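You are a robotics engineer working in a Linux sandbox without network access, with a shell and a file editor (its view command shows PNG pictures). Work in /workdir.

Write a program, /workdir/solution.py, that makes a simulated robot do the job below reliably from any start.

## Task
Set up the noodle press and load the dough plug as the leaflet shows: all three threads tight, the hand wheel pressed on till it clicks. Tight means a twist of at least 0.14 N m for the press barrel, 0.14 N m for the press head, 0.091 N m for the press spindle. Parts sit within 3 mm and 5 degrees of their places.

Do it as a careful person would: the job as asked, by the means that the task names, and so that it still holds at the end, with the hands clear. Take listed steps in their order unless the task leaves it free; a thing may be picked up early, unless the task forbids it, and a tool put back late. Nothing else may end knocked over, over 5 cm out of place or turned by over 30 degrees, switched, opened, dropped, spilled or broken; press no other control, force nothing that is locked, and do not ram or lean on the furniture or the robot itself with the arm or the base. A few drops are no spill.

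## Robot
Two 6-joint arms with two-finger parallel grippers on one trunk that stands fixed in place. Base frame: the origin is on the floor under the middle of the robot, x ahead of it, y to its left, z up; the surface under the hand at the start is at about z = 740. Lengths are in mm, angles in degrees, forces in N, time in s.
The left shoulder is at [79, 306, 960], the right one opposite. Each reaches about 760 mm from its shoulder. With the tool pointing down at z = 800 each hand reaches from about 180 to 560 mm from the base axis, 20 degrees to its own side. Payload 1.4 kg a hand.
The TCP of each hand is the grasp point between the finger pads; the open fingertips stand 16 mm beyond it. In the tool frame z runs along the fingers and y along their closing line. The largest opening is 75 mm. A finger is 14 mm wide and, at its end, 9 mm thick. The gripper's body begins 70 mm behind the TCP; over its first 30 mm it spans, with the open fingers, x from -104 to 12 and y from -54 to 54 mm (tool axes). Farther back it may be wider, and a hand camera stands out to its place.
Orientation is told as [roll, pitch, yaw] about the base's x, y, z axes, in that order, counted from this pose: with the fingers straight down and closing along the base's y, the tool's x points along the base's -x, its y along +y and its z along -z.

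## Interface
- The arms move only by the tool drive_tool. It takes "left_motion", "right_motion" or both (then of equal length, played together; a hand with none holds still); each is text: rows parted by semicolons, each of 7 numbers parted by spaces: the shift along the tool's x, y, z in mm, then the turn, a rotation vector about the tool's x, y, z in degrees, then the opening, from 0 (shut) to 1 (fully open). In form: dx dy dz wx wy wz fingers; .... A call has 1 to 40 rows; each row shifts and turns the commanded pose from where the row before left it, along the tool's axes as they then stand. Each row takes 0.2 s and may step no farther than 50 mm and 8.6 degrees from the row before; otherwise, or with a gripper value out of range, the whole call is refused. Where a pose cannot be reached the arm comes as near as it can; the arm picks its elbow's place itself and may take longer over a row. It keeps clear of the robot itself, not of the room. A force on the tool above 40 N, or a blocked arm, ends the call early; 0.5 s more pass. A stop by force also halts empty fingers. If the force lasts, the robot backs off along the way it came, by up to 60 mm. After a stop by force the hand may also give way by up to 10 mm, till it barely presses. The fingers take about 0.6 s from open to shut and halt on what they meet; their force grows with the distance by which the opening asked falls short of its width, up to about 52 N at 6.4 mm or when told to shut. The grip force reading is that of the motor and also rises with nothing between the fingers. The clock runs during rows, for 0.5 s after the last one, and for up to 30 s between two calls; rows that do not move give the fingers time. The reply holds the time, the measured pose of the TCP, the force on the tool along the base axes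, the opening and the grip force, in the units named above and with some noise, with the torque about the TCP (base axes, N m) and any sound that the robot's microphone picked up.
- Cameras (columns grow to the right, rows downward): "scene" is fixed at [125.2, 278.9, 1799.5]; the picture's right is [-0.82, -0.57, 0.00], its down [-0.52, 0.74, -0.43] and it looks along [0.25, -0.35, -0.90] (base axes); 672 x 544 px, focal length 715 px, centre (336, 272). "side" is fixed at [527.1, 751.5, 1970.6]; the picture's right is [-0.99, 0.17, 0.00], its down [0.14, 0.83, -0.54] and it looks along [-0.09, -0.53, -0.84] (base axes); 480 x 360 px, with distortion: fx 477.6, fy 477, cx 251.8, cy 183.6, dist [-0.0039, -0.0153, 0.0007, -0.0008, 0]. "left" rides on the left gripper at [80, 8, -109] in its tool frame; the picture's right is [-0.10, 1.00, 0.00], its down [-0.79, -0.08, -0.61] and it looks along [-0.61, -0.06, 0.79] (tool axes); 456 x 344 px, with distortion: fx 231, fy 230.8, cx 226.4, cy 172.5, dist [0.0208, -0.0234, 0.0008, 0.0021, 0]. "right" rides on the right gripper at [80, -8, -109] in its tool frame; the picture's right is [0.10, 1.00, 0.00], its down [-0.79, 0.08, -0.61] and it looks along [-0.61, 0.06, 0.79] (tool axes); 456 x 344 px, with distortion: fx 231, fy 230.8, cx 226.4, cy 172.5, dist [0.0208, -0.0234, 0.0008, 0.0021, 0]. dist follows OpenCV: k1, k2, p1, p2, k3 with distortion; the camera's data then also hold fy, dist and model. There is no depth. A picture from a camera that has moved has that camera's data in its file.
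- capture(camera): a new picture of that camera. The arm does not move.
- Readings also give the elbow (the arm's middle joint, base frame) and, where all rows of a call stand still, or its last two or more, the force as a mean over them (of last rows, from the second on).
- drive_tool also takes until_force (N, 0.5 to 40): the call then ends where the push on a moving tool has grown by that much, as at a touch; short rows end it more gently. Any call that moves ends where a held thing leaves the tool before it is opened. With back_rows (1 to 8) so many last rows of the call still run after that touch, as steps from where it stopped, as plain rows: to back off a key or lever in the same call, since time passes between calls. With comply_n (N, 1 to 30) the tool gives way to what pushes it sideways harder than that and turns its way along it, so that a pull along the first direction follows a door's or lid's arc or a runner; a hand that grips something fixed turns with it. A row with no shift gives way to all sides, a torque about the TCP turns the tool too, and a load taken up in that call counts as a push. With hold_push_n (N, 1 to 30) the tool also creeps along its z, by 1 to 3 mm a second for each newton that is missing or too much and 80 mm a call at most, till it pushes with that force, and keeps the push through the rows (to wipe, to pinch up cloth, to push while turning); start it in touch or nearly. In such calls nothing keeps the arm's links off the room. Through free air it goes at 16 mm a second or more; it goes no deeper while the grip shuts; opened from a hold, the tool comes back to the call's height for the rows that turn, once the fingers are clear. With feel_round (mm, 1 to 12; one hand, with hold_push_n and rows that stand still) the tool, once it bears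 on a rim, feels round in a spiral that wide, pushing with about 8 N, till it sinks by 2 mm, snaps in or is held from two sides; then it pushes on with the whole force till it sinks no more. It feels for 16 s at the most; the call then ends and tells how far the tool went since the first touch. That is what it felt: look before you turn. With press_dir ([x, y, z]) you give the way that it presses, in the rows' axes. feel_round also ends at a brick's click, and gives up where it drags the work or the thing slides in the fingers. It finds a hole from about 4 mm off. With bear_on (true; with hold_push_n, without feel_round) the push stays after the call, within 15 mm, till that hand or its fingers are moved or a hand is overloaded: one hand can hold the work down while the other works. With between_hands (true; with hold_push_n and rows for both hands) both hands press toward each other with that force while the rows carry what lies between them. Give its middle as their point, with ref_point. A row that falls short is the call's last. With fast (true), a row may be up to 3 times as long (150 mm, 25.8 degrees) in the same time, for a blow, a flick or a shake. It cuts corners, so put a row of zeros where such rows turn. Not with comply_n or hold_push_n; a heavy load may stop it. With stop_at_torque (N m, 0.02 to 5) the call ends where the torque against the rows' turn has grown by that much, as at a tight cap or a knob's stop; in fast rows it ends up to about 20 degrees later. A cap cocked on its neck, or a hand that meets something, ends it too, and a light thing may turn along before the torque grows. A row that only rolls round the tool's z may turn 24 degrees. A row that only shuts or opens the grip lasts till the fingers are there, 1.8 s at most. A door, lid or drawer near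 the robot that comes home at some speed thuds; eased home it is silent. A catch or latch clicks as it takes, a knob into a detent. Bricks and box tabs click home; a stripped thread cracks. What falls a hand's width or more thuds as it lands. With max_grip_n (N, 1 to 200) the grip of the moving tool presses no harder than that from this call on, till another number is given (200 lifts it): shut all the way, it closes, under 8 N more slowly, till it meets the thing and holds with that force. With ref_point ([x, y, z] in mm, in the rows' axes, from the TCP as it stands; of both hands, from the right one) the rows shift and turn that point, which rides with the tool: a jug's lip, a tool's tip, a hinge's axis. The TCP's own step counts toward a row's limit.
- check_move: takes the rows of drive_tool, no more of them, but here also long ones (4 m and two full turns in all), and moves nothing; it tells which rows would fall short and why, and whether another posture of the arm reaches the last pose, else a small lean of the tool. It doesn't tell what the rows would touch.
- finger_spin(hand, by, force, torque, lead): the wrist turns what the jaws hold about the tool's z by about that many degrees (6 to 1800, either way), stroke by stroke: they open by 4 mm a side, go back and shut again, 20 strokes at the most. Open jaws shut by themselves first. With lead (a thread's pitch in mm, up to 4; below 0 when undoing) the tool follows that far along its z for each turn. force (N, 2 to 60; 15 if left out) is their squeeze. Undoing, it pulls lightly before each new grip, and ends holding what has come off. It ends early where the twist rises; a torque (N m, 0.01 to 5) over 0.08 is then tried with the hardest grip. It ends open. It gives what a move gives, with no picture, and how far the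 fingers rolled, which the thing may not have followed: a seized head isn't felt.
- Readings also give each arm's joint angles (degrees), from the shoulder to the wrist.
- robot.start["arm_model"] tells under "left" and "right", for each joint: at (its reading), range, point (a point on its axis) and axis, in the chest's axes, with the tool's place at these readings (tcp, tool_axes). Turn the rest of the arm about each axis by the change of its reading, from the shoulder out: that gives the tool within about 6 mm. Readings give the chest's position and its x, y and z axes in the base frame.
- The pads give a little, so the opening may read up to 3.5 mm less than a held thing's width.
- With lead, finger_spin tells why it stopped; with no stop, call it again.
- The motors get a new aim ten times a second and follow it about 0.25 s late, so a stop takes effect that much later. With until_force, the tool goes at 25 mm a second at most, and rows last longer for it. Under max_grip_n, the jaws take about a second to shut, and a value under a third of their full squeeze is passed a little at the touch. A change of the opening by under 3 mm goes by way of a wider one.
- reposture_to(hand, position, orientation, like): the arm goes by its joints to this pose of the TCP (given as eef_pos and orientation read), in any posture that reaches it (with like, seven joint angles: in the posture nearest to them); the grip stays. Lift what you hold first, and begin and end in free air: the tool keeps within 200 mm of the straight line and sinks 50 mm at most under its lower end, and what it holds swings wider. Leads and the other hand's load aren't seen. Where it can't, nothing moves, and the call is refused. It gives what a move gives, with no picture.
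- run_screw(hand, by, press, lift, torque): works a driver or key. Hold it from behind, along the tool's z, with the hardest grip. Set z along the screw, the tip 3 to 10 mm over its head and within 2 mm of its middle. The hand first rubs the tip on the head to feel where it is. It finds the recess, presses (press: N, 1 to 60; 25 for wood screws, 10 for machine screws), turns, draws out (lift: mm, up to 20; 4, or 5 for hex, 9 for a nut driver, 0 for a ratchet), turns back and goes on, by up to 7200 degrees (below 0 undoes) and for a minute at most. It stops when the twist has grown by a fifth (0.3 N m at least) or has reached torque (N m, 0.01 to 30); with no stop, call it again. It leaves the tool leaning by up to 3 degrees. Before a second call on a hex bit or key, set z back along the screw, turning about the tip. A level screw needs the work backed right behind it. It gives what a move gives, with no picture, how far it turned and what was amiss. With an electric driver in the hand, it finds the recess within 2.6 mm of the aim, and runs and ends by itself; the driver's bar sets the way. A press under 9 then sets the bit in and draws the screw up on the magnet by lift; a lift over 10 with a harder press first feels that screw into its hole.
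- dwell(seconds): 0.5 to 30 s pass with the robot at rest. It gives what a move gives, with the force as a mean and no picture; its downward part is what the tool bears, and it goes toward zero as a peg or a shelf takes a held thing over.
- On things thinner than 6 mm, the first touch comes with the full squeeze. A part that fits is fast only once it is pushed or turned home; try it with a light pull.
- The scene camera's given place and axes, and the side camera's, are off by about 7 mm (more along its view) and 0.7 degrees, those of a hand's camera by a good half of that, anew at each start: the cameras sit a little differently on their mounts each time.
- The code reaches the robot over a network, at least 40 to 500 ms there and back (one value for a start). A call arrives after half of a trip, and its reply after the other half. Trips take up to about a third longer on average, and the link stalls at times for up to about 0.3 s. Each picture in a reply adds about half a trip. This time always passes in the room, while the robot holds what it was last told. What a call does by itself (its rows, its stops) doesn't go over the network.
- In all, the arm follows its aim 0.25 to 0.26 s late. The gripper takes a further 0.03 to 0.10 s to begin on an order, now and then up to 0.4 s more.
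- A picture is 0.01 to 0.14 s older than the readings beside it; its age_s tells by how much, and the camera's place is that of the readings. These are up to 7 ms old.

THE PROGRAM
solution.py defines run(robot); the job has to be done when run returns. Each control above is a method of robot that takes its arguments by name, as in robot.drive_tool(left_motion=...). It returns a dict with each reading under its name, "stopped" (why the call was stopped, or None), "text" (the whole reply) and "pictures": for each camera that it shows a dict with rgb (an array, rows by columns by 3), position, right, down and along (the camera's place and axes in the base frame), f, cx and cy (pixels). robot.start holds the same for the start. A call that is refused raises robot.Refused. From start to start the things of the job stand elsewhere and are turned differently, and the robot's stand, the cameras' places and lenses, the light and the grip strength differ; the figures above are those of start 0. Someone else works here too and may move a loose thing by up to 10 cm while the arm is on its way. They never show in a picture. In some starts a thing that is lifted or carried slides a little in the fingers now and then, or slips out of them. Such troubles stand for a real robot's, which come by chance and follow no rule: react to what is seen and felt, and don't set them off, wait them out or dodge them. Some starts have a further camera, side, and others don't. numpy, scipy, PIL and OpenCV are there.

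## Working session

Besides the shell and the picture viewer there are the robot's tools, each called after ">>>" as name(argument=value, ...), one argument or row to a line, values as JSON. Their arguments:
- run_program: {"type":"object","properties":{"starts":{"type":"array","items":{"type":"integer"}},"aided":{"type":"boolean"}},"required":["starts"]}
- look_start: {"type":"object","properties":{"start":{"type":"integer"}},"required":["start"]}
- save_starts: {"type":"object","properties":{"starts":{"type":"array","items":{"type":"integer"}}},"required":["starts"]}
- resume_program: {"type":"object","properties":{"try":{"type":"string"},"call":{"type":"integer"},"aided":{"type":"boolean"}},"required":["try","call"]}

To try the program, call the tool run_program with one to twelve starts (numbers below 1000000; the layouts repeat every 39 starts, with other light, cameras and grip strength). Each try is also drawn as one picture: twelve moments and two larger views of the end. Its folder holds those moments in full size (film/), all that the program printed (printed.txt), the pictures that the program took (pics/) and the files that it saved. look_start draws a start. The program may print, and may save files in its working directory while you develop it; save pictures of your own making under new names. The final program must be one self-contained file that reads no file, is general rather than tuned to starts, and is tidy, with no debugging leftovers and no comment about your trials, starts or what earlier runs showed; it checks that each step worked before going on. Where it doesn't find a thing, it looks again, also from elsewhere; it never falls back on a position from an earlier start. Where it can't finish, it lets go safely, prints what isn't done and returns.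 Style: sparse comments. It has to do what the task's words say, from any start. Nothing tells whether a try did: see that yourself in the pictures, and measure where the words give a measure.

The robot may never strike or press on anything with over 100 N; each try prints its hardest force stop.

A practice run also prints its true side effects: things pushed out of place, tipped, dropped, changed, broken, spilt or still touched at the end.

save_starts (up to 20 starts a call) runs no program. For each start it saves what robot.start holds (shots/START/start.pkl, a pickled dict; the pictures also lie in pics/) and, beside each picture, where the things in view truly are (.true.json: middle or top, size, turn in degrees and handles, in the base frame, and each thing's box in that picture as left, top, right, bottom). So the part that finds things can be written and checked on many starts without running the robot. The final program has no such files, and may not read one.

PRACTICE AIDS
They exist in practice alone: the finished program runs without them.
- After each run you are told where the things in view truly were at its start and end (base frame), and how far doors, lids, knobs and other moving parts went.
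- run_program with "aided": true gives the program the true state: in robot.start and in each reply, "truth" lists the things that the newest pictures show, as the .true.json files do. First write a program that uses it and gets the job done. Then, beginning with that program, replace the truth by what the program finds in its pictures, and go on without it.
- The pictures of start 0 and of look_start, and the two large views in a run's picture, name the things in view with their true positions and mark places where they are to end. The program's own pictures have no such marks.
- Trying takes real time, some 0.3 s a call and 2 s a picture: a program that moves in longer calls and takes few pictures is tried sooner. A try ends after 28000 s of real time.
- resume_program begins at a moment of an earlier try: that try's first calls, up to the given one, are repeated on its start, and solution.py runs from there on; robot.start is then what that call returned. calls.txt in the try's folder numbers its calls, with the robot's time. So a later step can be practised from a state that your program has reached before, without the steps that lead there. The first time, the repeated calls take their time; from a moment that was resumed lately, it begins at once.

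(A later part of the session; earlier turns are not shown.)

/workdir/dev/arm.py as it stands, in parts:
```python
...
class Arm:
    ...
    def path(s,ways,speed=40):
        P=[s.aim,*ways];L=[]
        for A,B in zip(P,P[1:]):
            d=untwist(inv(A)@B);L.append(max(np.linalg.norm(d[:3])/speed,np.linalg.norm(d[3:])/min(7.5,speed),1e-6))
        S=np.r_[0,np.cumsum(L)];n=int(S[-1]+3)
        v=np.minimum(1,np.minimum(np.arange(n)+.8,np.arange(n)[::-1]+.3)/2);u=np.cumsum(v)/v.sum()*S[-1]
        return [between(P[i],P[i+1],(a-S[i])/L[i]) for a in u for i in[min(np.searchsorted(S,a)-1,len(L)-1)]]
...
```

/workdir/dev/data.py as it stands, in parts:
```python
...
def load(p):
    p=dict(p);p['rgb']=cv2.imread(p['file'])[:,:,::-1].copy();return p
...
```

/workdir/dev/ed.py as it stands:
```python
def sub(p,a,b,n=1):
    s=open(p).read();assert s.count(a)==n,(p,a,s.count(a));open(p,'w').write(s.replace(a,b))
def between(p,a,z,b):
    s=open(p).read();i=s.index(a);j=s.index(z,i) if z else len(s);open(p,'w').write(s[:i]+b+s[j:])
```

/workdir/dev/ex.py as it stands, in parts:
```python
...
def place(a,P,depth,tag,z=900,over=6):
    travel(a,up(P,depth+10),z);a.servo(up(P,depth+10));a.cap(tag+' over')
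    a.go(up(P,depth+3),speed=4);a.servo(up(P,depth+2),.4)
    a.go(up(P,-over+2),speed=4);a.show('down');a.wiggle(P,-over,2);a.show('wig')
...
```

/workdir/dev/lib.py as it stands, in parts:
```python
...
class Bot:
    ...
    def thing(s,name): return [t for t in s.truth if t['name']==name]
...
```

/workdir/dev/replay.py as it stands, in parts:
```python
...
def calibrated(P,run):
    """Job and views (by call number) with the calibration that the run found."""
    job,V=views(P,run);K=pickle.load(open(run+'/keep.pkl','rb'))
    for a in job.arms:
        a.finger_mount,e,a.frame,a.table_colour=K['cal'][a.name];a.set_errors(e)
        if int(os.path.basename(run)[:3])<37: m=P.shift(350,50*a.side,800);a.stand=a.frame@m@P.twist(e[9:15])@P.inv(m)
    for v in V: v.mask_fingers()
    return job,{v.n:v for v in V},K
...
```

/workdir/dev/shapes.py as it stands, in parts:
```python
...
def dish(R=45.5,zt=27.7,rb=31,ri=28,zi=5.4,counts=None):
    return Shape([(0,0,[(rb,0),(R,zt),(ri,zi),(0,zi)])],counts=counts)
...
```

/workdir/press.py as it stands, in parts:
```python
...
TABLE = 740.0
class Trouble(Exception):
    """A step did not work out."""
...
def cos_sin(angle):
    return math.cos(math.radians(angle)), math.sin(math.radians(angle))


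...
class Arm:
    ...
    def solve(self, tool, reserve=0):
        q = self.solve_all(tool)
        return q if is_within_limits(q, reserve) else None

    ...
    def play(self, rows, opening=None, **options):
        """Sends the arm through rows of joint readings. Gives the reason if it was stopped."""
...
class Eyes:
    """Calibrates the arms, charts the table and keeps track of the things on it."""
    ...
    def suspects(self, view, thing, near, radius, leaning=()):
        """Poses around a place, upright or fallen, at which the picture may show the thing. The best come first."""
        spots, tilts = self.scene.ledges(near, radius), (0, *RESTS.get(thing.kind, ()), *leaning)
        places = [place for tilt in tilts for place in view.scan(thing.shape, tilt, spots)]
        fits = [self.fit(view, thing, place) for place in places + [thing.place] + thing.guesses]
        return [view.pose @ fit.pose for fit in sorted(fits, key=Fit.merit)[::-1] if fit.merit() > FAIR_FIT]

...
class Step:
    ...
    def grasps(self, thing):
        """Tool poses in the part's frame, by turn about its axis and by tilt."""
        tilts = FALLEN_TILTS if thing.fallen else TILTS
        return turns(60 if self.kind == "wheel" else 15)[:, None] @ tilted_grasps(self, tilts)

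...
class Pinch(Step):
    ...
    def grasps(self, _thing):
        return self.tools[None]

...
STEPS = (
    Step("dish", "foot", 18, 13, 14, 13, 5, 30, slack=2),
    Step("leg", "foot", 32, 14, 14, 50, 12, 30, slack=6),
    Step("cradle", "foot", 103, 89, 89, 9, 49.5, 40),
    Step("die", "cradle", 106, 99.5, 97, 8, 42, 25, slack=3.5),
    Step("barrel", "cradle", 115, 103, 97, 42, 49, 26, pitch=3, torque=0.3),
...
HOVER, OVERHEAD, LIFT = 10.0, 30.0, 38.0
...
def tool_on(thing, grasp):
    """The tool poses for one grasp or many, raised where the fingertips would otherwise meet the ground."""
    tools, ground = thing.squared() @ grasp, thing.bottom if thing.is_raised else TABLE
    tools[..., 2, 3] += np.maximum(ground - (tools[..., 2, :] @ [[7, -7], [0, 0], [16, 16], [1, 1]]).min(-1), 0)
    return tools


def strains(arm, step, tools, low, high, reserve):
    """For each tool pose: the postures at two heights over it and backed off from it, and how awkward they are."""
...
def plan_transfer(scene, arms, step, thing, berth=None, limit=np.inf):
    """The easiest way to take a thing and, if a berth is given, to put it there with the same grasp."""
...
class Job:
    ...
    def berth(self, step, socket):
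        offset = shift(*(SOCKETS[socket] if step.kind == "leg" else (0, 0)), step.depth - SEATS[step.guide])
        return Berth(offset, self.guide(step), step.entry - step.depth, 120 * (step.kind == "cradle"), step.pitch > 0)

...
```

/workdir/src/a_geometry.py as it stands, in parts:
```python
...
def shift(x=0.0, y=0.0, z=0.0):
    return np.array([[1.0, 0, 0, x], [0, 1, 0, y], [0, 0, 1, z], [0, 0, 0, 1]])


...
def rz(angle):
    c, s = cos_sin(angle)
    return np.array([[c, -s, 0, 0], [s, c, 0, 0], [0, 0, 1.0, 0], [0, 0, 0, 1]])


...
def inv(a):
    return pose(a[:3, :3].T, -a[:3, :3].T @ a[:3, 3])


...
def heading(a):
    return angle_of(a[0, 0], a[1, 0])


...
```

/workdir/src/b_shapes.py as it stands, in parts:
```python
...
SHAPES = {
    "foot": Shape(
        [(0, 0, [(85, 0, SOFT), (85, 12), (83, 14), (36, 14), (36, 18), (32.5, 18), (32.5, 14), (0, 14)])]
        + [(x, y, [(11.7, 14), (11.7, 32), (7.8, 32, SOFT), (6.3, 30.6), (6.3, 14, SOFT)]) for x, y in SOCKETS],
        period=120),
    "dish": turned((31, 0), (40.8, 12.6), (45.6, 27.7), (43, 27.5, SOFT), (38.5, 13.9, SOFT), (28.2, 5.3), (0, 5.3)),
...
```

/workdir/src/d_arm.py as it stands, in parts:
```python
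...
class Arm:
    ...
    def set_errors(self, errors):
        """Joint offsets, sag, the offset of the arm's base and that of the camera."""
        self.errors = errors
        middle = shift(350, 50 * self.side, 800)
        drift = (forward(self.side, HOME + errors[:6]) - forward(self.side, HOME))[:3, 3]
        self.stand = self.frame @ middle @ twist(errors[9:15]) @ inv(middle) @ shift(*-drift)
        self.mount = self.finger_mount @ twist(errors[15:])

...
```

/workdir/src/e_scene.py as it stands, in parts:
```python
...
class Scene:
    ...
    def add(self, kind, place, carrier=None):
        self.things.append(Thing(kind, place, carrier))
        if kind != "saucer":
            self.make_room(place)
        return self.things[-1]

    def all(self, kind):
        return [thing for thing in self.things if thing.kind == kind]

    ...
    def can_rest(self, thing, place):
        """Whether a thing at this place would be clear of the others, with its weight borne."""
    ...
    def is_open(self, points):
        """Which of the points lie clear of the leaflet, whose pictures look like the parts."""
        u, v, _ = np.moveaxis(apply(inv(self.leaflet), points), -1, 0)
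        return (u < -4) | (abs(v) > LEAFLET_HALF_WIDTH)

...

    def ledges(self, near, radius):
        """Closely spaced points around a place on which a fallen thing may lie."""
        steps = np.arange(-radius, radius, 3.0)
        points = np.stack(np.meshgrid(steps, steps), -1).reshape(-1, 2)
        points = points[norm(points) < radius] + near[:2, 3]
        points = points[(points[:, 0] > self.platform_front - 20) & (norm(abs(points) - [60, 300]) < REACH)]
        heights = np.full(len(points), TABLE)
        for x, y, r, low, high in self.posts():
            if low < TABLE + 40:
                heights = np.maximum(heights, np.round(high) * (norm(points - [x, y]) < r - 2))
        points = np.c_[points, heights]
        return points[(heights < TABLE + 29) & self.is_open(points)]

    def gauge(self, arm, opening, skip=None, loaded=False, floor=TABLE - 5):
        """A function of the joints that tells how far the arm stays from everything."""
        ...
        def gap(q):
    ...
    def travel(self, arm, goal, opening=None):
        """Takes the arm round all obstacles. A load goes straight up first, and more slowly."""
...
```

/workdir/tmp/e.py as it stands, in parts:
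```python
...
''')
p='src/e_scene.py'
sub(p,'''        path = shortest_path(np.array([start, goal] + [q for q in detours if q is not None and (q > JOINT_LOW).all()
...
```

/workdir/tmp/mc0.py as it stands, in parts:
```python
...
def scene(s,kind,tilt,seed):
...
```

View /workdir/runs/055_start259/film.png

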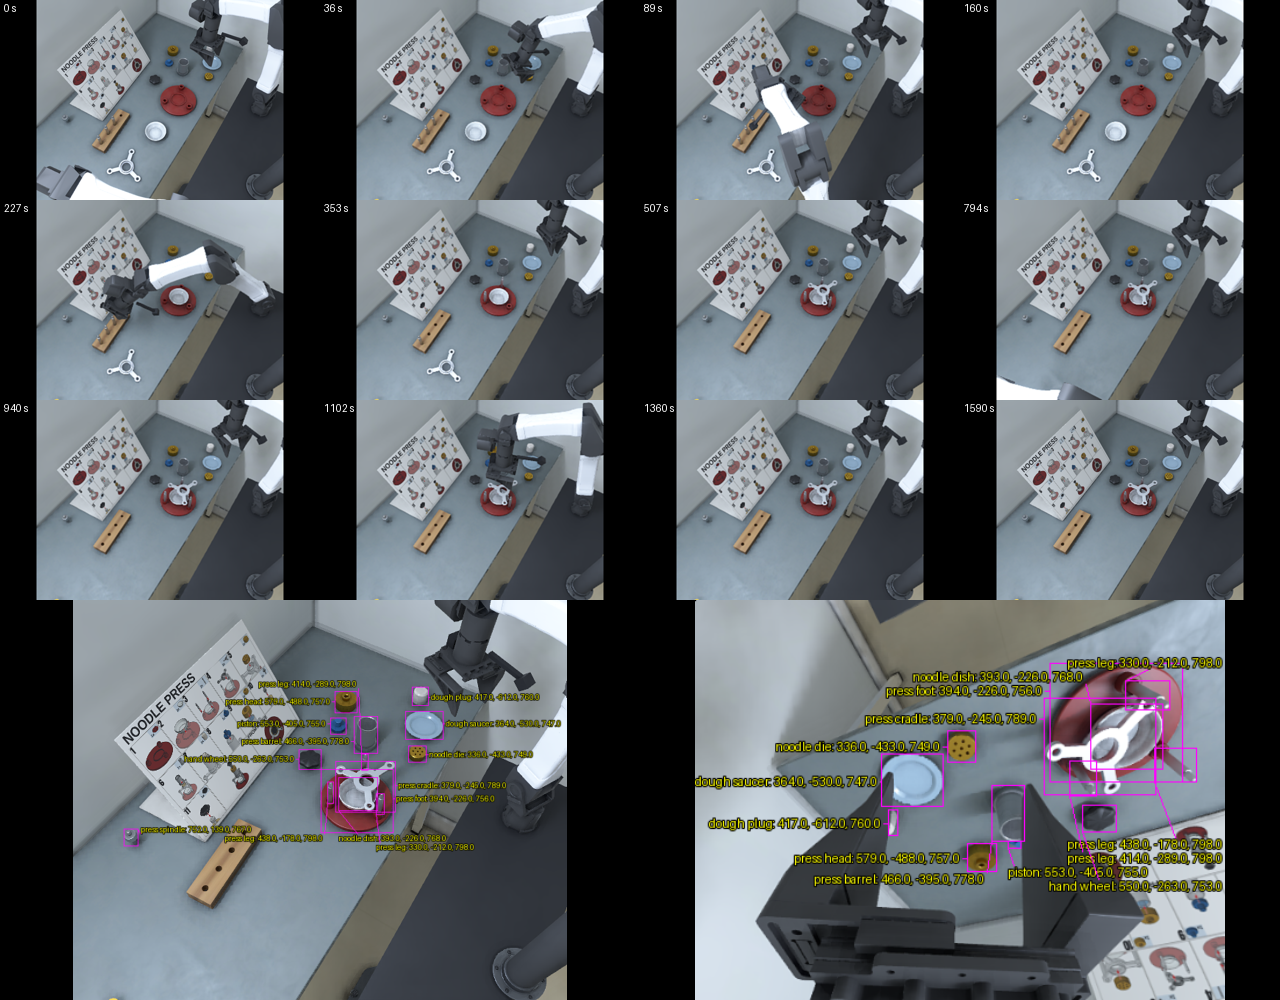

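```bash
cd /workdir; cat > tmp/y1.py <<'E'
import sys;sys.path[:0]=['/workdir','/workdir/dev','/workdir/tmp']
from d43 import *
def scene259(hub=None,yaw=None):
    job,V,K=calibrated(P,'runs/053_start226');sc=job.scene
    for a in job.arms: a.frame=np.eye(4);a.set_errors(0*a.errors)
    foot=sc.add('foot',P.shift(394,-226,740)@P.rz(168));sc.leaflet=P.shift(642,-150,740);sc.charted=True;sc.platform_front=162
    for k,p in [('dish',P.shift(z=14))]+[('leg',P.shift(*s,14)) for s in P.SOCKETS]:
        sc.add(k,foot.place@p,foot).seated=True
    for k,x,y in (('die',336,-433),('plug',417,-612),('piston',553,-405),('barrel',466,-395),('head',579,-488),('spindle',752,139),('wheel',550,-263),('saucer',364,-530)): sc.add(k,P.shift(x,y,740))
    sc.add('rack',P.shift(555,68,740)@P.rz(-85))
    W=P.shift(379,-245,781)@P.rz(-145)@P.shift(0,-16.5)@P.rz(90) if hub is None else foot.place@P.shift(*hub,41.7)@P.rz(yaw)
    job.eyes.bare_spots=[(x,y,60) for x in range(280,520,25) for y in range(-100,250,25)]
    return job,sc.add('cradle',W),foot
if __name__=='__main__':
    job,c,foot=scene259();sc=job.scene;step=P.STEPS[2]
    print('in the foot',(P.inv(foot.place)@c.place)[:3,3],P.heading(P.inv(foot.place)@c.place),'can rest',sc.can_rest(c,c.place))
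    print([t.place[:2,3] for t in sc.all('leg')]);print(P.SHAPES['leg'].posts,P.SHAPES['cradle'].posts,P.SHAPES['dish'].posts,P.SHAPES['foot'].posts)
    print('plan',P.plan_transfer(sc,job.arms,step,c,job.berth(step,0)).cost,'take only',P.plan_transfer(sc,job.arms,step,c).cost)
    for arm in job.arms:
        tools=P.tool_on(c,step.grasps(c));Q,C=P.strains(arm,step,tools,0,P.LIFT,3);gap=sc.gauge(arm,step.opening,c)
        R=[(min(gap(q) for q in Q[i]),i,C[i]) for i in zip(*np.nonzero(np.isfinite(C)))]
        print(arm.name,[(round(g,1),int(i[0]*15),int(i[1]),round(float(x),1)) for g,i,x in sorted(R,reverse=True)[:6]])
E
python tmp/y1.py; python - <<'E'
import cv2,numpy as np
ims=[]
for s in (262,263):
    im=cv2.imread(f'/workdir/runs/055_start{s}/film.png');ims.append(im[200:600])
cv2.imwrite('/workdir/tmp/m.png',np.vstack(ims))
E
```

```text
in the foot [22.8 10.5 41. ] 137.0 can rest True
[array([ 329.4, -212.3]), array([ 414.4, -288.8]), array([ 438.2, -177. ])]
[[ 0.   0.   6.   0.  76. ]
 [ 0.   0.   4.4 76.  83. ]
 [ 0.   0.   4.4 83.  89. ]] [[  0.    0.   30.    0.    8. ]
 [  0.    0.   24.8   8.   17. ]
 [ 66.    0.   12.    0.    8. ]
 [-33.   57.2  12.    0.    8. ]
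 [-33.  -57.2  12.    0.    8. ]
 [ 42.    0.   11.    0.    8. ]
 [-21.   36.4  11.    0.    8. ]
 [-21.  -36.4  11.    0.    8. ]] [[ 0.   0.  40.8  0.  12.6]
 [ 0.   0.  45.6 12.6 27.7]] [[  0.    0.   85.    0.   12. ]
 [  0.    0.   85.   12.   14. ]
 [  0.    0.   36.   14.   18. ]
 [ 66.    0.   11.7  14.   32. ]
 [-33.   57.2  11.7  14.   32. ]
 [-33.  -57.2  11.7  14.   32. ]]
plan 1.782858781593442 take only 1.2846084534558082
right [(np.float64(8.3), 195, 9, 3.3), (np.float64(8.3), 195, 7, 2.3), (np.float64(8.3), 195, 3, 13.8), (np.float64(8.3), 0, 0, 0.5), (np.float64(8.3), 15, 0, 0.3), (np.float64(8.3), 0, 3, 0.6)]
left [(np.float64(7.7), 15, 5, 14.8), (np.float64(7.6), 30, 6, 2.8), (np.float64(7.6), 15, 6, 2.1), (np.float64(7.6), 15, 8, 2.8), (np.float64(7.6), 30, 8, 3.5), (np.float64(7.5), 15, 10, 3.5)]
```

View /workdir/tmp/m.png

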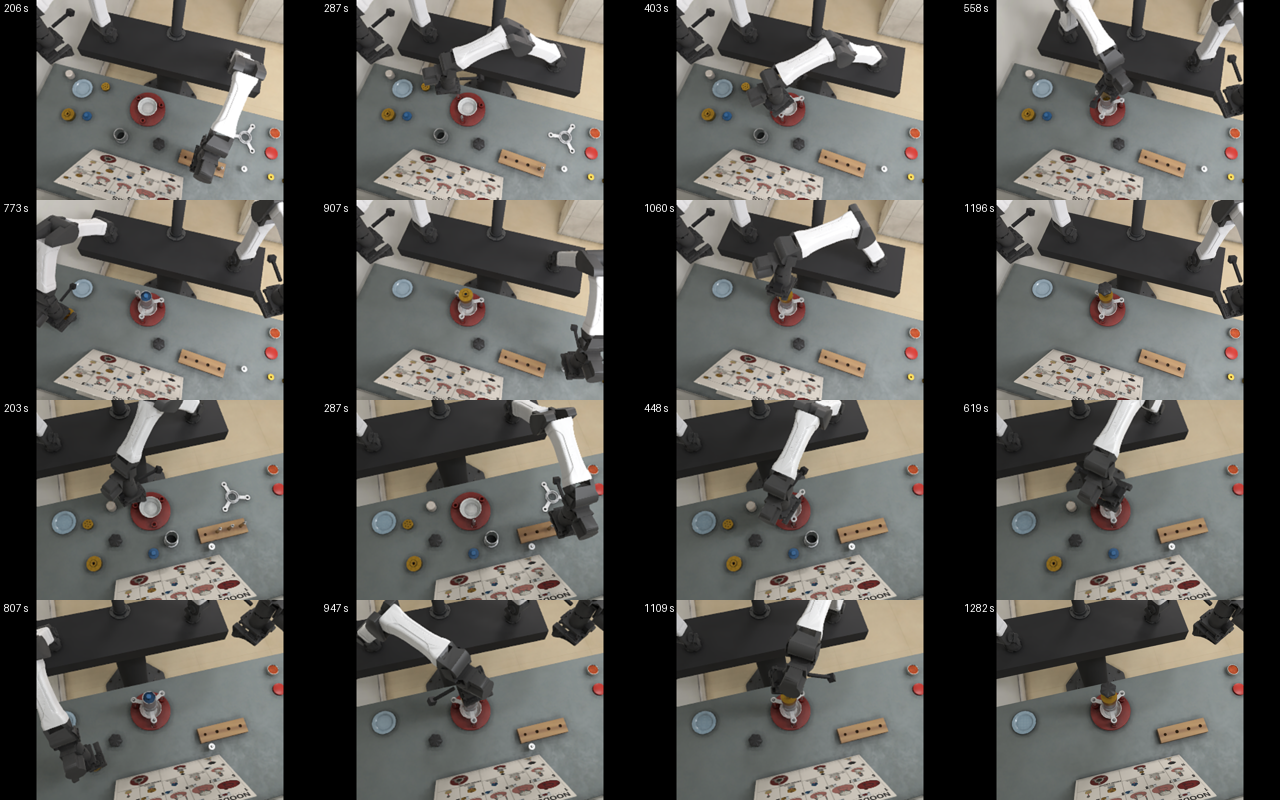

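```bash
cd /workdir; sed -n '150,185p' src/c_vision.py; grep -n "def resting" -A8 src/b_shapes.py; cat dev/hook.py | tail -32; cat build.py
```

```text
        return Fit(at, information, met.mean(), len(points), norm(pixels.std(0)))

    def scan(self, shape, tilt, spots):
        """Tries a shape at rest on each spot, turned every way. Gives the likeliest poses."""
        back, rest, found = inv(self.pose), shape.resting(tilt), []
        edges = gaussian_filter(edge_map(self.image) * (1 - self.mask), 1.0)
        busy = maximum_filter(abs(edges), 15) > 0.2

        def sample(image, seen):
            u, v = np.moveaxis(np.clip(self.project(seen) + 0.5, 0, self.size - 1).astype(int), -1, 0)
            return image[v, u]

        middles = apply(back, spots + apply(rest, [0, 0, shape.height / 2]))
        spots = spots[sample(busy, middles) & (abs(self.project(middles) - self.size / 2) < self.size / 2).all(1)]
        tiles = np.unique(spots // [48, 48, 1], axis=0, return_inverse=True)[1].ravel()
        for tile in (spots[tiles == index] for index in set(tiles)):
            for yaw in np.arange(0, 360 if tilt % 180 else shape.period or 1, 10):
                at = back @ shift(*tile.mean(0)) @ rz(yaw) @ rest
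                points, _, normals = self.outline(shape, at)
                if len(points) > 20:
                    some = np.linspace(0, len(points) - 1, 60).astype(int)
                    seen = apply(at, points[some]) + ((tile - tile.mean(0)) @ back[:3, :3].T)[:, None]
                    scores = (sample(edges, seen) @ (normals[some] @ [1, -1j]) ** 2).real
                    found.append((scores.max(), shift(*tile[scores.argmax()]) @ rz(yaw) @ rest))
        best = []
        for _, place in sorted(found, key=lambda option: -option[0])[:60]:
            if all(norm(untwist(inv(other) @ place)) > 25 for other in best):
                best.append(place)
        return best[:6]


class Chart:
    """A top view of part of the table, merged from pictures at any height above it."""
    CELL = 2.5

    def __init__(self, views, low, high):
44:    def resting(self, tilt):
45-        """The pose in which the shape lies on the ground at this tilt, with its middle over the origin."""
46-        tilted = ry(tilt) @ shift(z=-self.height / 2)
47-        return shift(z=-apply(tilted, self.hull)[:, 2].min()) @ tilted
48-
49-    def edges(self, eye):
50-        """Points and tangents of the corners and of the outline as seen from the eye."""
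51-        x, y, r0, z0, r1, z1, share, side = self.flanks.T
52-        r, z = r0 + (r1 - r0) * share, z0 + (z1 - z0) * share


# ---- development hook (not part of the final program) ----
import pickle, traceback, time
np.set_printoptions(suppress=True, precision=2, linewidth=200)
KEEP = {}
class Logged:
    def __init__(s, robot):
        s.robot, s.start, s.Refused, s.log = robot, robot.start, robot.Refused, []
        s.note('start', {}, robot.start)
    def note(s, name, k, r):
        s.log.append(dict(name=name, k=k, r={**r, 'pictures': {c: {a: b for a, b in p.items() if a != 'rgb' or name == 'start' and c in ('left', 'right')} for c, p in r.get('pictures', {}).items()}}))
    def __getattr__(s, name):
        def f(**k):
            if len(s.log) > 1000: raise RuntimeError('practice cap')
            r = getattr(s.robot, name)(**k); s.note(name, k, r); return r
        return f
_run = run
def run(robot):
    L = KEEP['robot'] = Logged(robot); t0 = time.process_time()
    try: _run(L)
    except Exception: print(traceback.format_exc()[-1200:])
    finally:
        pickle.dump(L.log, open('log.pkl', 'wb'))
        pickle.dump({k: v for k, v in KEEP.items() if k not in ('robot', 'job')}, open('keep.pkl', 'wb'))
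        print('cpu %.0f calls %d' % (time.process_time() - t0, len(L.log)))
import glob,sys
src=''.join(open(f).read() for f in sorted(glob.glob('/workdir/src/*.py')))
open('/workdir/press.py','w').write(src)
open('/workdir/solution.py','w').write(src+''.join(open('/workdir/dev/%s.py'%n).read() for n in sys.argv[1:]))
```

```bash
cd /workdir; python - <<'E'
import sys;sys.path.insert(0,'dev')
from ed import *
sub('src/e_scene.py','''    def ledges(self, near, radius):
        """Closely spaced points around a place on which a fallen thing may lie."""
''','''    def ledges(self, thing, near, radius):
        """Closely spaced points around a place on which a fallen thing may lie. Only the cradle spans the dish."""
''')
sub('src/e_scene.py','return points[(heights < TABLE + 29) & self.is_open(points)]','return points[(heights < TABLE + (45 if thing.kind == "cradle" else 29)) & self.is_open(points)]')
sub('src/f_finding.py','self.scene.ledges(near, radius)','self.scene.ledges(thing, near, radius)')
E
cat > dev/cradle.py <<'E'

# ---- practice harness: lets the cradle go over the press, and ends after that step (not part of the final program) ----
_line_up0, _to_do0, _CR = Job.line_up, Job.to_do, {'left': 3}
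def _line_up(j, arm, step, berth):
    if step.kind == 'cradle' and berth.guide and _CR['left']:
        _CR['left'] -= 1
        rng = _CR.setdefault('rng', np.random.default_rng(int(abs(j.link.robot.start['left_eef_pos'][0] * 310))))
        gap = j.scene.gauge(arm, arm.opening, arm.load, True)
        for k in range(300):
            r, a, yaw = rng.uniform(5, 60), rng.uniform(0, 360), rng.uniform(0, 360)
            tool = shift(*r * np.array(cos_sin(a)), berth.entry + HOVER + 15) @ berth.place @ rz(yaw) @ inv(arm.hold)
            q = arm.solve(tool, 8)
            if q is not None and abs(q[4] - 90) < 35 and gap(q) > 8:
                j.scene.travel(arm, q)
                arm.play([arm.aim] * 4, step.opening); arm.play([arm.aim] * 2, 0)
                TR('DROP', 'r%.0f yaw%.0f' % (r, yaw % 120)); arm.load.setbacks = 0
                raise Trouble('the cradle was let fall for practice %d' % _CR['left'])
    return _line_up0(j, arm, step, berth)
Job.line_up = _line_up
Job.to_do = lambda j: [t for t in _to_do0(j) if t[0] in STEPS[:3]]
_clues0 = Eyes.clues
Eyes.clues = lambda e, *a: itertools.islice(_clues0(e, *a), 4)
_fit_part0 = Job.fit_part
_recover0 = Job.recover
def _recover(j, step, thing, socket):
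    if step.kind == 'cradle' and thing.setbacks > 3: raise RuntimeError('practice: given up')
    return _recover0(j, step, thing, socket)
Job.recover = _recover
E
python build.py hook trace wraps cradle; awk 'length>120' press.py; python -c "import solution"; rm -f trace.txt
```

```text
(no output)
```

>>> run_program(
  starts=[259,258,261,263,267,271],
  aided=true,
)

```text
start 259: the program ran to its end; ended at 868 s after 390 calls; force stops 0; side effects: none; picture: runs/056_start259/film.png
truly, at the start (base frame, mm): press foot middle [394.0, -226.0, 756.0], turned 78.0 degrees; noodle dish middle [389.0, -25.0, 754.0], turned 163.0 degrees; press leg middle [549.0, 143.0, 790.0], turned -85.0 degrees; press leg middle [553.0, 93.0, 790.0], turned -85.0 degrees; press leg middle [557.0, 43.0, 790.0], turned -85.0 degrees; press cradle middle [391.0, 167.0, 748.0], turned 78.0 degrees; noodle die middle [336.0, -433.0, 749.0], turned -153.0 degrees; dough plug middle [417.0, -612.0, 760.0], turned 137.0 degrees; piston middle [553.0, -405.0, 755.0], turned -171.0 degrees; press barrel middle [466.0, -395.0, 778.0], turned 142.0 degrees; press head middle [579.0, -488.0, 757.0], turned 67.0 degrees; press spindle middle [752.0, 139.0, 767.0], turned -99.0 degrees; hand wheel middle [550.0, -263.0, 753.0], turned -157.0 degrees; chilli paste pot middle [344.0, 405.0, 753.0], turned -90.0 degrees; pot cap middle [434.0, 405.0, 745.0], turned -90.0 degrees; steamed leaf parcel middle [339.0, 533.0, 753.0], turned -93.0 degrees
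truly, at the end (base frame, mm): press foot middle [394.0, -226.0, 756.0], turned 78.0 degrees; noodle dish middle [393.0, -228.0, 768.0], turned 95.0 degrees; press leg middle [329.0, -212.0, 798.0], turned -123.0 degrees; press leg middle [438.0, -178.0, 798.0], turned -119.0 degrees; press leg middle [414.0, -289.0, 798.0], turned -104.0 degrees; press cradle middle [453.0, -303.0, 756.0], turned -10.0 degrees; noodle die middle [336.0, -433.0, 749.0], turned -153.0 degrees; dough plug middle [417.0, -612.0, 760.0], turned 137.0 degrees; piston middle [553.0, -405.0, 755.0], turned -171.0 degrees; press barrel middle [466.0, -395.0, 778.0], turned 142.0 degrees; press head middle [579.0, -488.0, 757.0], turned 67.0 degrees; press spindle middle [752.0, 139.0, 767.0], turned -99.0 degrees; hand wheel middle [553.0, -262.0, 754.0], turned -160.0 degrees; dough saucer middle [364.0, -530.0, 747.0], turned -90.0 degrees; pin rack middle [550.0, 69.0, 753.0], turned -84.0 degrees; leaflet middle [730.0, -151.0, 873.0], turned -87.0 degrees
Trying again, as the right arm stopped in row 9 (right hand): the held thing left the tool; the commanded pose is now the measured one.
Trying again, as the cradle was let fall for practice 2.
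Trying again, as the cradle has fallen and was not found.
Trying again, as the cradle could not be reached.
Trying again, as the cradle could not be reached.
Traceback (most recent call last):
  File "solution.py", line 2190, in run
    try: _run(L)
         ~~~~^^^
  File "solution.py", line 2166, in run
    job.assemble()
    ~~~~~~~~~~~~^^
  File "solution.py", line 2148, in assemble
    self.fit_part(step, self.parts[task], sockets[index])
    ~~~~~~~~~~~~~^^^^^^^^^^^^^^^^^^^^^^^^^^^^^^^^^^^^^^^^
  File "solution.py", line 2221, in f
    try: r = old(*a, **k)
             ~~~^^^^^^^^^
  File "solution.py", line 2115, in fit_part
    self.recover(step, thing, socket)
    ~~~~~~~~~~~~^^^^^^^^^^^^^^^^^^^^^
  File "solution.py", line 2315, in _recover
    if step.kind == 'cradle' and thing.setbacks > 3: raise RuntimeError('practice: given up')
                                                     ^^^^^^^^^^^^^^^^^^^^^^^^^^^^^^^^^^^^^^^^
RuntimeError: practice: given up

cpu 175 calls 391

start 258: the program ran to its end; ended at 638 s after 268 calls; force stops 0; side effects: none; picture: runs/056_start258/film.png
truly, at the start (base frame, mm): press foot middle [423.0, -133.0, 756.0], turned -84.0 degrees; noodle dish middle [397.0, 43.0, 754.0], turned -51.0 degrees; press leg middle [554.0, 225.0, 790.0], turned -90.0 degrees; press leg middle [554.0, 175.0, 790.0], turned -90.0 degrees; press leg middle [554.0, 125.0, 790.0], turned -90.0 degrees; press cradle middle [418.0, 210.0, 748.0], turned 159.0 degrees; noodle die middle [536.0, -308.0, 749.0], turned 0.0 degrees; dough plug middle [305.0, -441.0, 760.0], turned 63.0 degrees; piston middle [333.0, -340.0, 755.0], turned -65.0 degrees; press barrel middle [430.0, -308.0, 778.0], turned 5.0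 degrees; press head middle [577.0, -382.0, 757.0], turned -96.0 degrees; press spindle middle [576.0, -52.0, 767.0], turned -139.0 degrees; hand wheel middle [480.0, -401.0, 753.0], turned -91.0 degrees; chilli paste pot middle [344.0, 455.0, 753.0], turned -90.0 degrees; pot cap middle [434.0, 455.0, 745.0], turned -90.0 degrees; steamed leaf parcel middle [339.0, 583.0, 753.0], turned -93.0 degrees
truly, at the end (base frame, mm): press foot middle [423.0, -133.0, 756.0], turned -84.0 degrees; noodle dish middle [422.0, -132.0, 768.0], turned -9.0 degrees; press leg middle [384.0, -79.0, 798.0], turned -136.0 degrees; press leg middle [396.0, -192.0, 798.0], turned -145.0 degrees; press leg middle [489.0, -126.0, 798.0], turned -126.0 degrees; press cradle middle [396.0, -126.0, 782.0], turned -94.0 degrees; noodle die middle [536.0, -308.0, 749.0], turned 0.0 degrees; dough plug middle [305.0, -441.0, 760.0], turned 63.0 degrees; piston middle [333.0, -340.0, 755.0], turned -65.0 degrees; press barrel middle [430.0, -308.0, 778.0], turned 5.0 degrees; press head middle [577.0, -382.0, 757.0], turned -96.0 degrees; press spindle middle [576.0, -52.0, 767.0], turned -139.0 degrees; hand wheel middle [480.0, -401.0, 753.0], turned -91.0 degrees; chilli paste pot middle [344.0, 455.0, 753.0], turned -90.0 degrees; leaflet middle [736.0, -127.0, 873.0], turned -87.0 degrees; pin rack middle [551.0, 150.0, 753.0], turned -90.0 degrees
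Trying again, as the cradle was let fall for practice 2.
Trying again, as the cradle has fallen and was not found.
Trying again, as the cradle could not be reached.
Trying again, as the cradle could not be reached.
Traceback (most recent call last):
  File "solution.py", line 2190, in run
    try: _run(L)
         ~~~~^^^
  File "solution.py", line 2166, in run
    job.assemble()
    ~~~~~~~~~~~~^^
  File "solution.py", line 2148, in assemble
    self.fit_part(step, self.parts[task], sockets[index])
    ~~~~~~~~~~~~~^^^^^^^^^^^^^^^^^^^^^^^^^^^^^^^^^^^^^^^^
  File "solution.py", line 2221, in f
    try: r = old(*a, **k)
             ~~~^^^^^^^^^
  File "solution.py", line 2115, in fit_part
    self.recover(step, thing, socket)
    ~~~~~~~~~~~~^^^^^^^^^^^^^^^^^^^^^
  File "solution.py", line 2315, in _recover
    if step.kind == 'cradle' and thing.setbacks > 3: raise RuntimeError('practice: given up')
                                                     ^^^^^^^^^^^^^^^^^^^^^^^^^^^^^^^^^^^^^^^^
RuntimeError: practice: given up

cpu 147 calls 269

start 261: the program ran to its end; ended at 982 s after 344 calls; force stops 0; side effects: none; picture: runs/056_start261/film.png
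truly, at the start (base frame, mm): press foot middle [294.0, -118.0, 756.0], turned -105.0 degrees; noodle dish middle [299.0, 65.0, 754.0], turned -107.0 degrees; press leg middle [460.0, 181.0, 790.0], turned -88.0 degrees; press leg middle [461.0, 131.0, 790.0], turned -88.0 degrees; press leg middle [463.0, 81.0, 790.0], turned -88.0 degrees; press cradle middle [267.0, 262.0, 748.0], turned -81.0 degrees; noodle die middle [208.0, -361.0, 749.0], turned -82.0 degrees; dough plug middle [367.0, -410.0, 760.0], turned -49.0 degrees; piston middle [459.0, -90.0, 755.0], turned 102.0 degrees; press barrel middle [470.0, -171.0, 778.0], turned 179.0 degrees; press head middle [307.0, -329.0, 757.0], turned -94.0 degrees; press spindle middle [409.0, 304.0, 767.0], turned 105.0 degrees; hand wheel middle [476.0, -258.0, 753.0], turned -162.0 degrees; pot cap middle [334.0, 455.0, 745.0], turned -90.0 degrees; chilli paste pot middle [244.0, 455.0, 753.0], turned -90.0 degrees; thumb nut middle [439.0, 460.0, 748.0], turned -90.0 degrees
truly, at the end (base frame, mm): press foot middle [294.0, -118.0, 756.0], turned -105.0 degrees; noodle dish middle [296.0, -118.0, 768.0], turned -147.0 degrees; press leg middle [277.0, -54.0, 798.0], turned -146.0 degrees; press leg middle [246.0, -163.0, 799.0], turned -168.0 degrees; press leg middle [357.0, -134.0, 798.0], turned -87.0 degrees; press cradle middle [258.0, -178.0, 814.0], turned 49.0 degrees; noodle die middle [208.0, -361.0, 749.0], turned -82.0 degrees; dough plug middle [367.0, -410.0, 760.0], turned -49.0 degrees; piston middle [459.0, -90.0, 755.0], turned 102.0 degrees; press barrel middle [470.0, -171.0, 778.0], turned 179.0 degrees; press head middle [307.0, -329.0, 757.0], turned -94.0 degrees; press spindle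 middle [409.0, 304.0, 767.0], turned 105.0 degrees; hand wheel middle [476.0, -258.0, 753.0], turned -162.0 degrees; chilli paste pot middle [244.0, 455.0, 753.0], turned -90.0 degrees; pot cap middle [334.0, 455.0, 745.0], turned -90.0 degrees; steamed leaf parcel middle [239.0, 583.0, 753.0], turned -93.0 degrees
Trying again, as the cradle was let fall for practice 2.
Trying again, as the cradle was let fall for practice 1.
Trying again, as the cradle was let fall for practice 0.
Trying again, as the cradle has fallen and was not found.
Trying again, as the cradle could not be reached.
Trying again, as the cradle could not be reached.
Traceback (most recent call last):
  File "solution.py", line 2190, in run
    try: _run(L)
         ~~~~^^^
  File "solution.py", line 2166, in run
    job.assemble()
    ~~~~~~~~~~~~^^
  File "solution.py", line 2148, in assemble
    self.fit_part(step, self.parts[task], sockets[index])
    ~~~~~~~~~~~~~^^^^^^^^^^^^^^^^^^^^^^^^^^^^^^^^^^^^^^^^
  File "solution.py", line 2221, in f
    try: r = old(*a, **k)
             ~~~^^^^^^^^^
  File "solution.py", line 2115, in fit_part
    self.recover(step, thing, socket)
    ~~~~~~~~~~~~^^^^^^^^^^^^^^^^^^^^^
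  File "solution.py", line 2315, in _recover
    if step.kind == 'cradle' and thing.setbacks > 3: raise RuntimeError('practice: given up')
                                                     ^^^^^^^^^^^^^^^^^^^^^^^^^^^^^^^^^^^^^^^^
RuntimeError: practice: given up

cpu 253 calls 345

start 263: the program ran to its end; ended at 903 s after 350 calls; force stops 0; side effects: none; picture: runs/056_start263/film.png
truly, at the start (base frame, mm): press foot middle [399.0, 33.0, 756.0], turned -89.0 degrees; noodle dish middle [412.0, 225.0, 754.0], turned -145.0 degrees; press leg middle [554.0, 375.0, 790.0], turned -90.0 degrees; press leg middle [554.0, 325.0, 790.0], turned -90.0 degrees; press leg middle [554.0, 275.0, 790.0], turned -90.0 degrees; press cradle middle [404.0, 388.0, 748.0], turned 104.0 degrees; noodle die middle [397.0, -233.0, 749.0], turned -176.0 degrees; dough plug middle [345.0, -125.0, 760.0], turned 74.0 degrees; piston middle [577.0, 5.0, 755.0], turned 87.0 degrees; press barrel middle [542.0, 86.0, 778.0], turned 156.0 degrees; press head middle [562.0, -230.0, 757.0], turned 126.0 degrees; press spindle middle [608.0, 232.0, 767.0], turned -114.0 degrees; hand wheel middle [491.0, -133.0, 753.0], turned 103.0 degrees; pin rack middle [554.0, 300.0, 753.0], turned -90.0 degrees; dough saucer middle [364.0, -330.0, 747.0], turned -90.0 degrees; leaflet middle [738.0, 50.0, 873.0], turned -90.0 degrees
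truly, at the end (base frame, mm): press foot middle [399.0, 33.0, 756.0], turned -89.0 degrees; noodle dish middle [400.0, 32.0, 768.0], turned -156.0 degrees; press leg middle [366.0, 89.0, 798.0], turned -147.0 degrees; press leg middle [367.0, -25.0, 798.0], turned -139.0 degrees; press leg middle [466.0, 32.0, 799.0], turned -122.0 degrees; press cradle middle [423.0, 21.0, 816.0], turned -73.0 degrees; noodle die middle [397.0, -233.0, 749.0], turned -176.0 degrees; dough plug middle [345.0, -125.0, 760.0], turned 74.0 degrees; piston middle [577.0, 5.0, 755.0], turned 87.0 degrees; press barrel middle [542.0, 86.0, 778.0], turned 156.0 degrees; press head middle [562.0, -230.0, 757.0], turned 126.0 degrees; press spindle middle [608.0, 232.0, 767.0], turned -114.0 degrees; hand wheel middle [491.0, -133.0, 753.0], turned 103.0 degrees; dough saucer middle [364.0, -330.0, 747.0], turned -90.0 degrees; pin rack middle [553.0, 300.0, 753.0], turned -89.0 degrees; leaflet middle [738.0, 50.0, 873.0], turned -90.0 degrees
Trying again, as the cradle was let fall for practice 2.
Trying again, as the cradle was let fall for practice 1.
Trying again, as the cradle was let fall for practice 0.
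Trying again, as the cradle has fallen and was not found.
Trying again, as the cradle could not be reached.
Trying again, as the cradle could not be reached.
Traceback (most recent call last):
  File "solution.py", line 2190, in run
    try: _run(L)
         ~~~~^^^
  File "solution.py", line 2166, in run
    job.assemble()
    ~~~~~~~~~~~~^^
  File "solution.py", line 2148, in assemble
    self.fit_part(step, self.parts[task], sockets[index])
    ~~~~~~~~~~~~~^^^^^^^^^^^^^^^^^^^^^^^^^^^^^^^^^^^^^^^^
  File "solution.py", line 2221, in f
    try: r = old(*a, **k)
             ~~~^^^^^^^^^
  File "solution.py", line 2115, in fit_part
    self.recover(step, thing, socket)
    ~~~~~~~~~~~~^^^^^^^^^^^^^^^^^^^^^
  File "solution.py", line 2315, in _recover
    if step.kind == 'cradle' and thing.setbacks > 3: raise RuntimeError('practice: given up')
                                                     ^^^^^^^^^^^^^^^^^^^^^^^^^^^^^^^^^^^^^^^^
RuntimeError: practice: given up

cpu 268 calls 351

start 267: the program ran to its end; ended at 750 s after 281 calls; force stops 0; side effects: none; picture: runs/056_start267/film.png
truly, at the start (base frame, mm): press foot middle [380.0, -11.0, 756.0], turned -97.0 degrees; noodle dish middle [358.0, 155.0, 754.0], turned 18.0 degrees; press leg middle [477.0, 361.0, 790.0], turned -94.0 degrees; press leg middle [473.0, 312.0, 790.0], turned -94.0 degrees; press leg middle [469.0, 262.0, 790.0], turned -94.0 degrees; press cradle middle [290.0, 378.0, 748.0], turned 66.0 degrees; noodle die middle [213.0, 142.0, 749.0], turned 46.0 degrees; dough plug middle [389.0, -307.0, 760.0], turned 17.0 degrees; piston middle [212.0, -32.0, 755.0], turned 3.0 degrees; press barrel middle [264.0, -192.0, 778.0], turned -171.0 degrees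; press head middle [219.0, -108.0, 757.0], turned -92.0 degrees; press spindle middle [404.0, 359.0, 767.0], turned 93.0 degrees; hand wheel middle [518.0, -231.0, 753.0], turned -50.0 degrees; dough saucer middle [264.0, -330.0, 747.0], turned -90.0 degrees; pin rack middle [471.0, 287.0, 753.0], turned -94.0 degrees; leaflet middle [638.0, 50.0, 873.0], turned -90.0 degrees
truly, at the end (base frame, mm): press foot middle [338.0, -66.0, 756.0], turned -104.0 degrees; noodle dish middle [339.0, -67.0, 768.0], turned 15.0 degrees; press leg middle [320.0, -2.0, 798.0], turned -163.0 degrees; press leg middle [292.0, -113.0, 798.0], turned -145.0 degrees; press leg middle [402.0, -82.0, 798.0], turned -134.0 degrees; press cradle middle [280.0, -60.0, 783.0], turned -77.0 degrees; noodle die middle [213.0, 142.0, 749.0], turned 46.0 degrees; dough plug middle [389.0, -307.0, 760.0], turned 17.0 degrees; piston middle [206.0, -35.0, 755.0], turned 7.0 degrees; press barrel middle [264.0, -192.0, 778.0], turned -171.0 degrees; press head middle [219.0, -108.0, 757.0], turned -92.0 degrees; press spindle middle [404.0, 359.0, 767.0], turned 93.0 degrees; hand wheel middle [518.0, -231.0, 753.0], turned -50.0 degrees; dough saucer middle [264.0, -330.0, 747.0], turned -90.0 degrees; chilli paste pot middle [244.0, 605.0, 753.0], turned -90.0 degrees; pot cap middle [334.0, 605.0, 745.0], turned -90.0 degrees
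Trying again, as the cradle was let fall for practice 2.
Trying again, as the cradle has fallen and was not found.
Trying again, as the cradle could not be reached.
Trying again, as the cradle could not be reached.
Traceback (most recent call last):
  File "solution.py", line 2190, in run
    try: _run(L)
         ~~~~^^^
  File "solution.py", line 2166, in run
    job.assemble()
    ~~~~~~~~~~~~^^
  File "solution.py", line 2148, in assemble
    self.fit_part(step, self.parts[task], sockets[index])
    ~~~~~~~~~~~~~^^^^^^^^^^^^^^^^^^^^^^^^^^^^^^^^^^^^^^^^
  File "solution.py", line 2221, in f
    try: r = old(*a, **k)
             ~~~^^^^^^^^^
  File "solution.py", line 2115, in fit_part
    self.recover(step, thing, socket)
    ~~~~~~~~~~~~^^^^^^^^^^^^^^^^^^^^^
  File "solution.py", line 2315, in _recover
    if step.kind == 'cradle' and thing.setbacks > 3: raise RuntimeError('practice: given up')
                                                     ^^^^^^^^^^^^^^^^^^^^^^^^^^^^^^^^^^^^^^^^
RuntimeError: practice: given up

cpu 159 calls 282

start 271: the program ran to its end; ended at 763 s after 303 calls; force stops 0; side effects: none; picture: runs/056_start271/film.png
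truly, at the start (base frame, mm): press foot middle [415.0, 49.0, 756.0], turned -87.0 degrees; noodle dish middle [361.0, 219.0, 754.0], turned -101.0 degrees; press leg middle [581.0, 387.0, 790.0], turned -98.0 degrees; press leg middle [573.0, 338.0, 790.0], turned -98.0 degrees; press leg middle [566.0, 289.0, 790.0], turned -98.0 degrees; press cradle middle [371.0, 399.0, 748.0], turned 114.0 degrees; noodle die middle [369.0, -106.0, 749.0], turned 9.0 degrees; dough plug middle [357.0, -203.0, 760.0], turned 163.0 degrees; piston middle [562.0, 58.0, 755.0], turned -120.0 degrees; press barrel middle [452.0, -113.0, 778.0], turned 86.0 degrees; press head middle [484.0, -282.0, 757.0], turned -125.0 degrees; press spindle middle [613.0, 334.0, 767.0], turned 118.0 degrees; hand wheel middle [543.0, -163.0, 753.0], turned -50.0 degrees; chilli paste pot middle [344.0, 605.0, 753.0], turned -90.0 degrees; dough saucer middle [364.0, -330.0, 747.0], turned -90.0 degrees; pot cap middle [434.0, 605.0, 745.0], turned -90.0 degrees
truly, at the end (base frame, mm): press foot middle [415.0, 49.0, 756.0], turned -87.0 degrees; noodle dish middle [413.0, 52.0, 771.0], turned -70.0 degrees; press leg middle [379.0, 105.0, 798.0], turned -137.0 degrees; press leg middle [385.0, -11.0, 799.0], turned -141.0 degrees; press leg middle [482.0, 53.0, 799.0], turned -118.0 degrees; press cradle middle [434.0, 11.0, 788.0], turned 142.0 degrees; noodle die middle [369.0, -106.0, 749.0], turned 9.0 degrees; dough plug middle [357.0, -203.0, 760.0], turned 163.0 degrees; piston middle [562.0, 58.0, 755.0], turned -120.0 degrees; press barrel middle [452.0, -113.0, 778.0], turned 86.0 degrees; press head middle [484.0, -282.0, 757.0], turned -125.0 degrees; press spindle middle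 [613.0, 334.0, 767.0], turned 118.0 degrees; hand wheel middle [543.0, -163.0, 753.0], turned -50.0 degrees; dough saucer middle [364.0, -330.0, 747.0], turned -90.0 degrees; pin rack middle [567.0, 314.0, 753.0], turned -97.0 degrees; leaflet middle [738.0, 50.0, 873.0], turned -90.0 degrees
Trying again, as the cradle was let fall for practice 2.
Trying again, as the cradle has fallen and was not found.
Trying again, as the cradle could not be reached.
Trying again, as the cradle could not be reached.
Traceback (most recent call last):
  File "solution.py", line 2190, in run
    try: _run(L)
         ~~~~^^^
  File "solution.py", line 2166, in run
    job.assemble()
    ~~~~~~~~~~~~^^
  File "solution.py", line 2148, in assemble
    self.fit_part(step, self.parts[task], sockets[index])
    ~~~~~~~~~~~~~^^^^^^^^^^^^^^^^^^^^^^^^^^^^^^^^^^^^^^^^
  File "solution.py", line 2221, in f
    try: r = old(*a, **k)
             ~~~^^^^^^^^^
  File "solution.py", line 2115, in fit_part
    self.recover(step, thing, socket)
    ~~~~~~~~~~~~^^^^^^^^^^^^^^^^^^^^^
  File "solution.py", line 2315, in _recover
    if step.kind == 'cradle' and thing.setbacks > 3: raise RuntimeError('practice: given up')
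                                                     ^^^^^^^^^^^^^^^^^^^^^^^^^^^^^^^^^^^^^^^^
RuntimeError: practice: given up

cpu 189 calls 304
```

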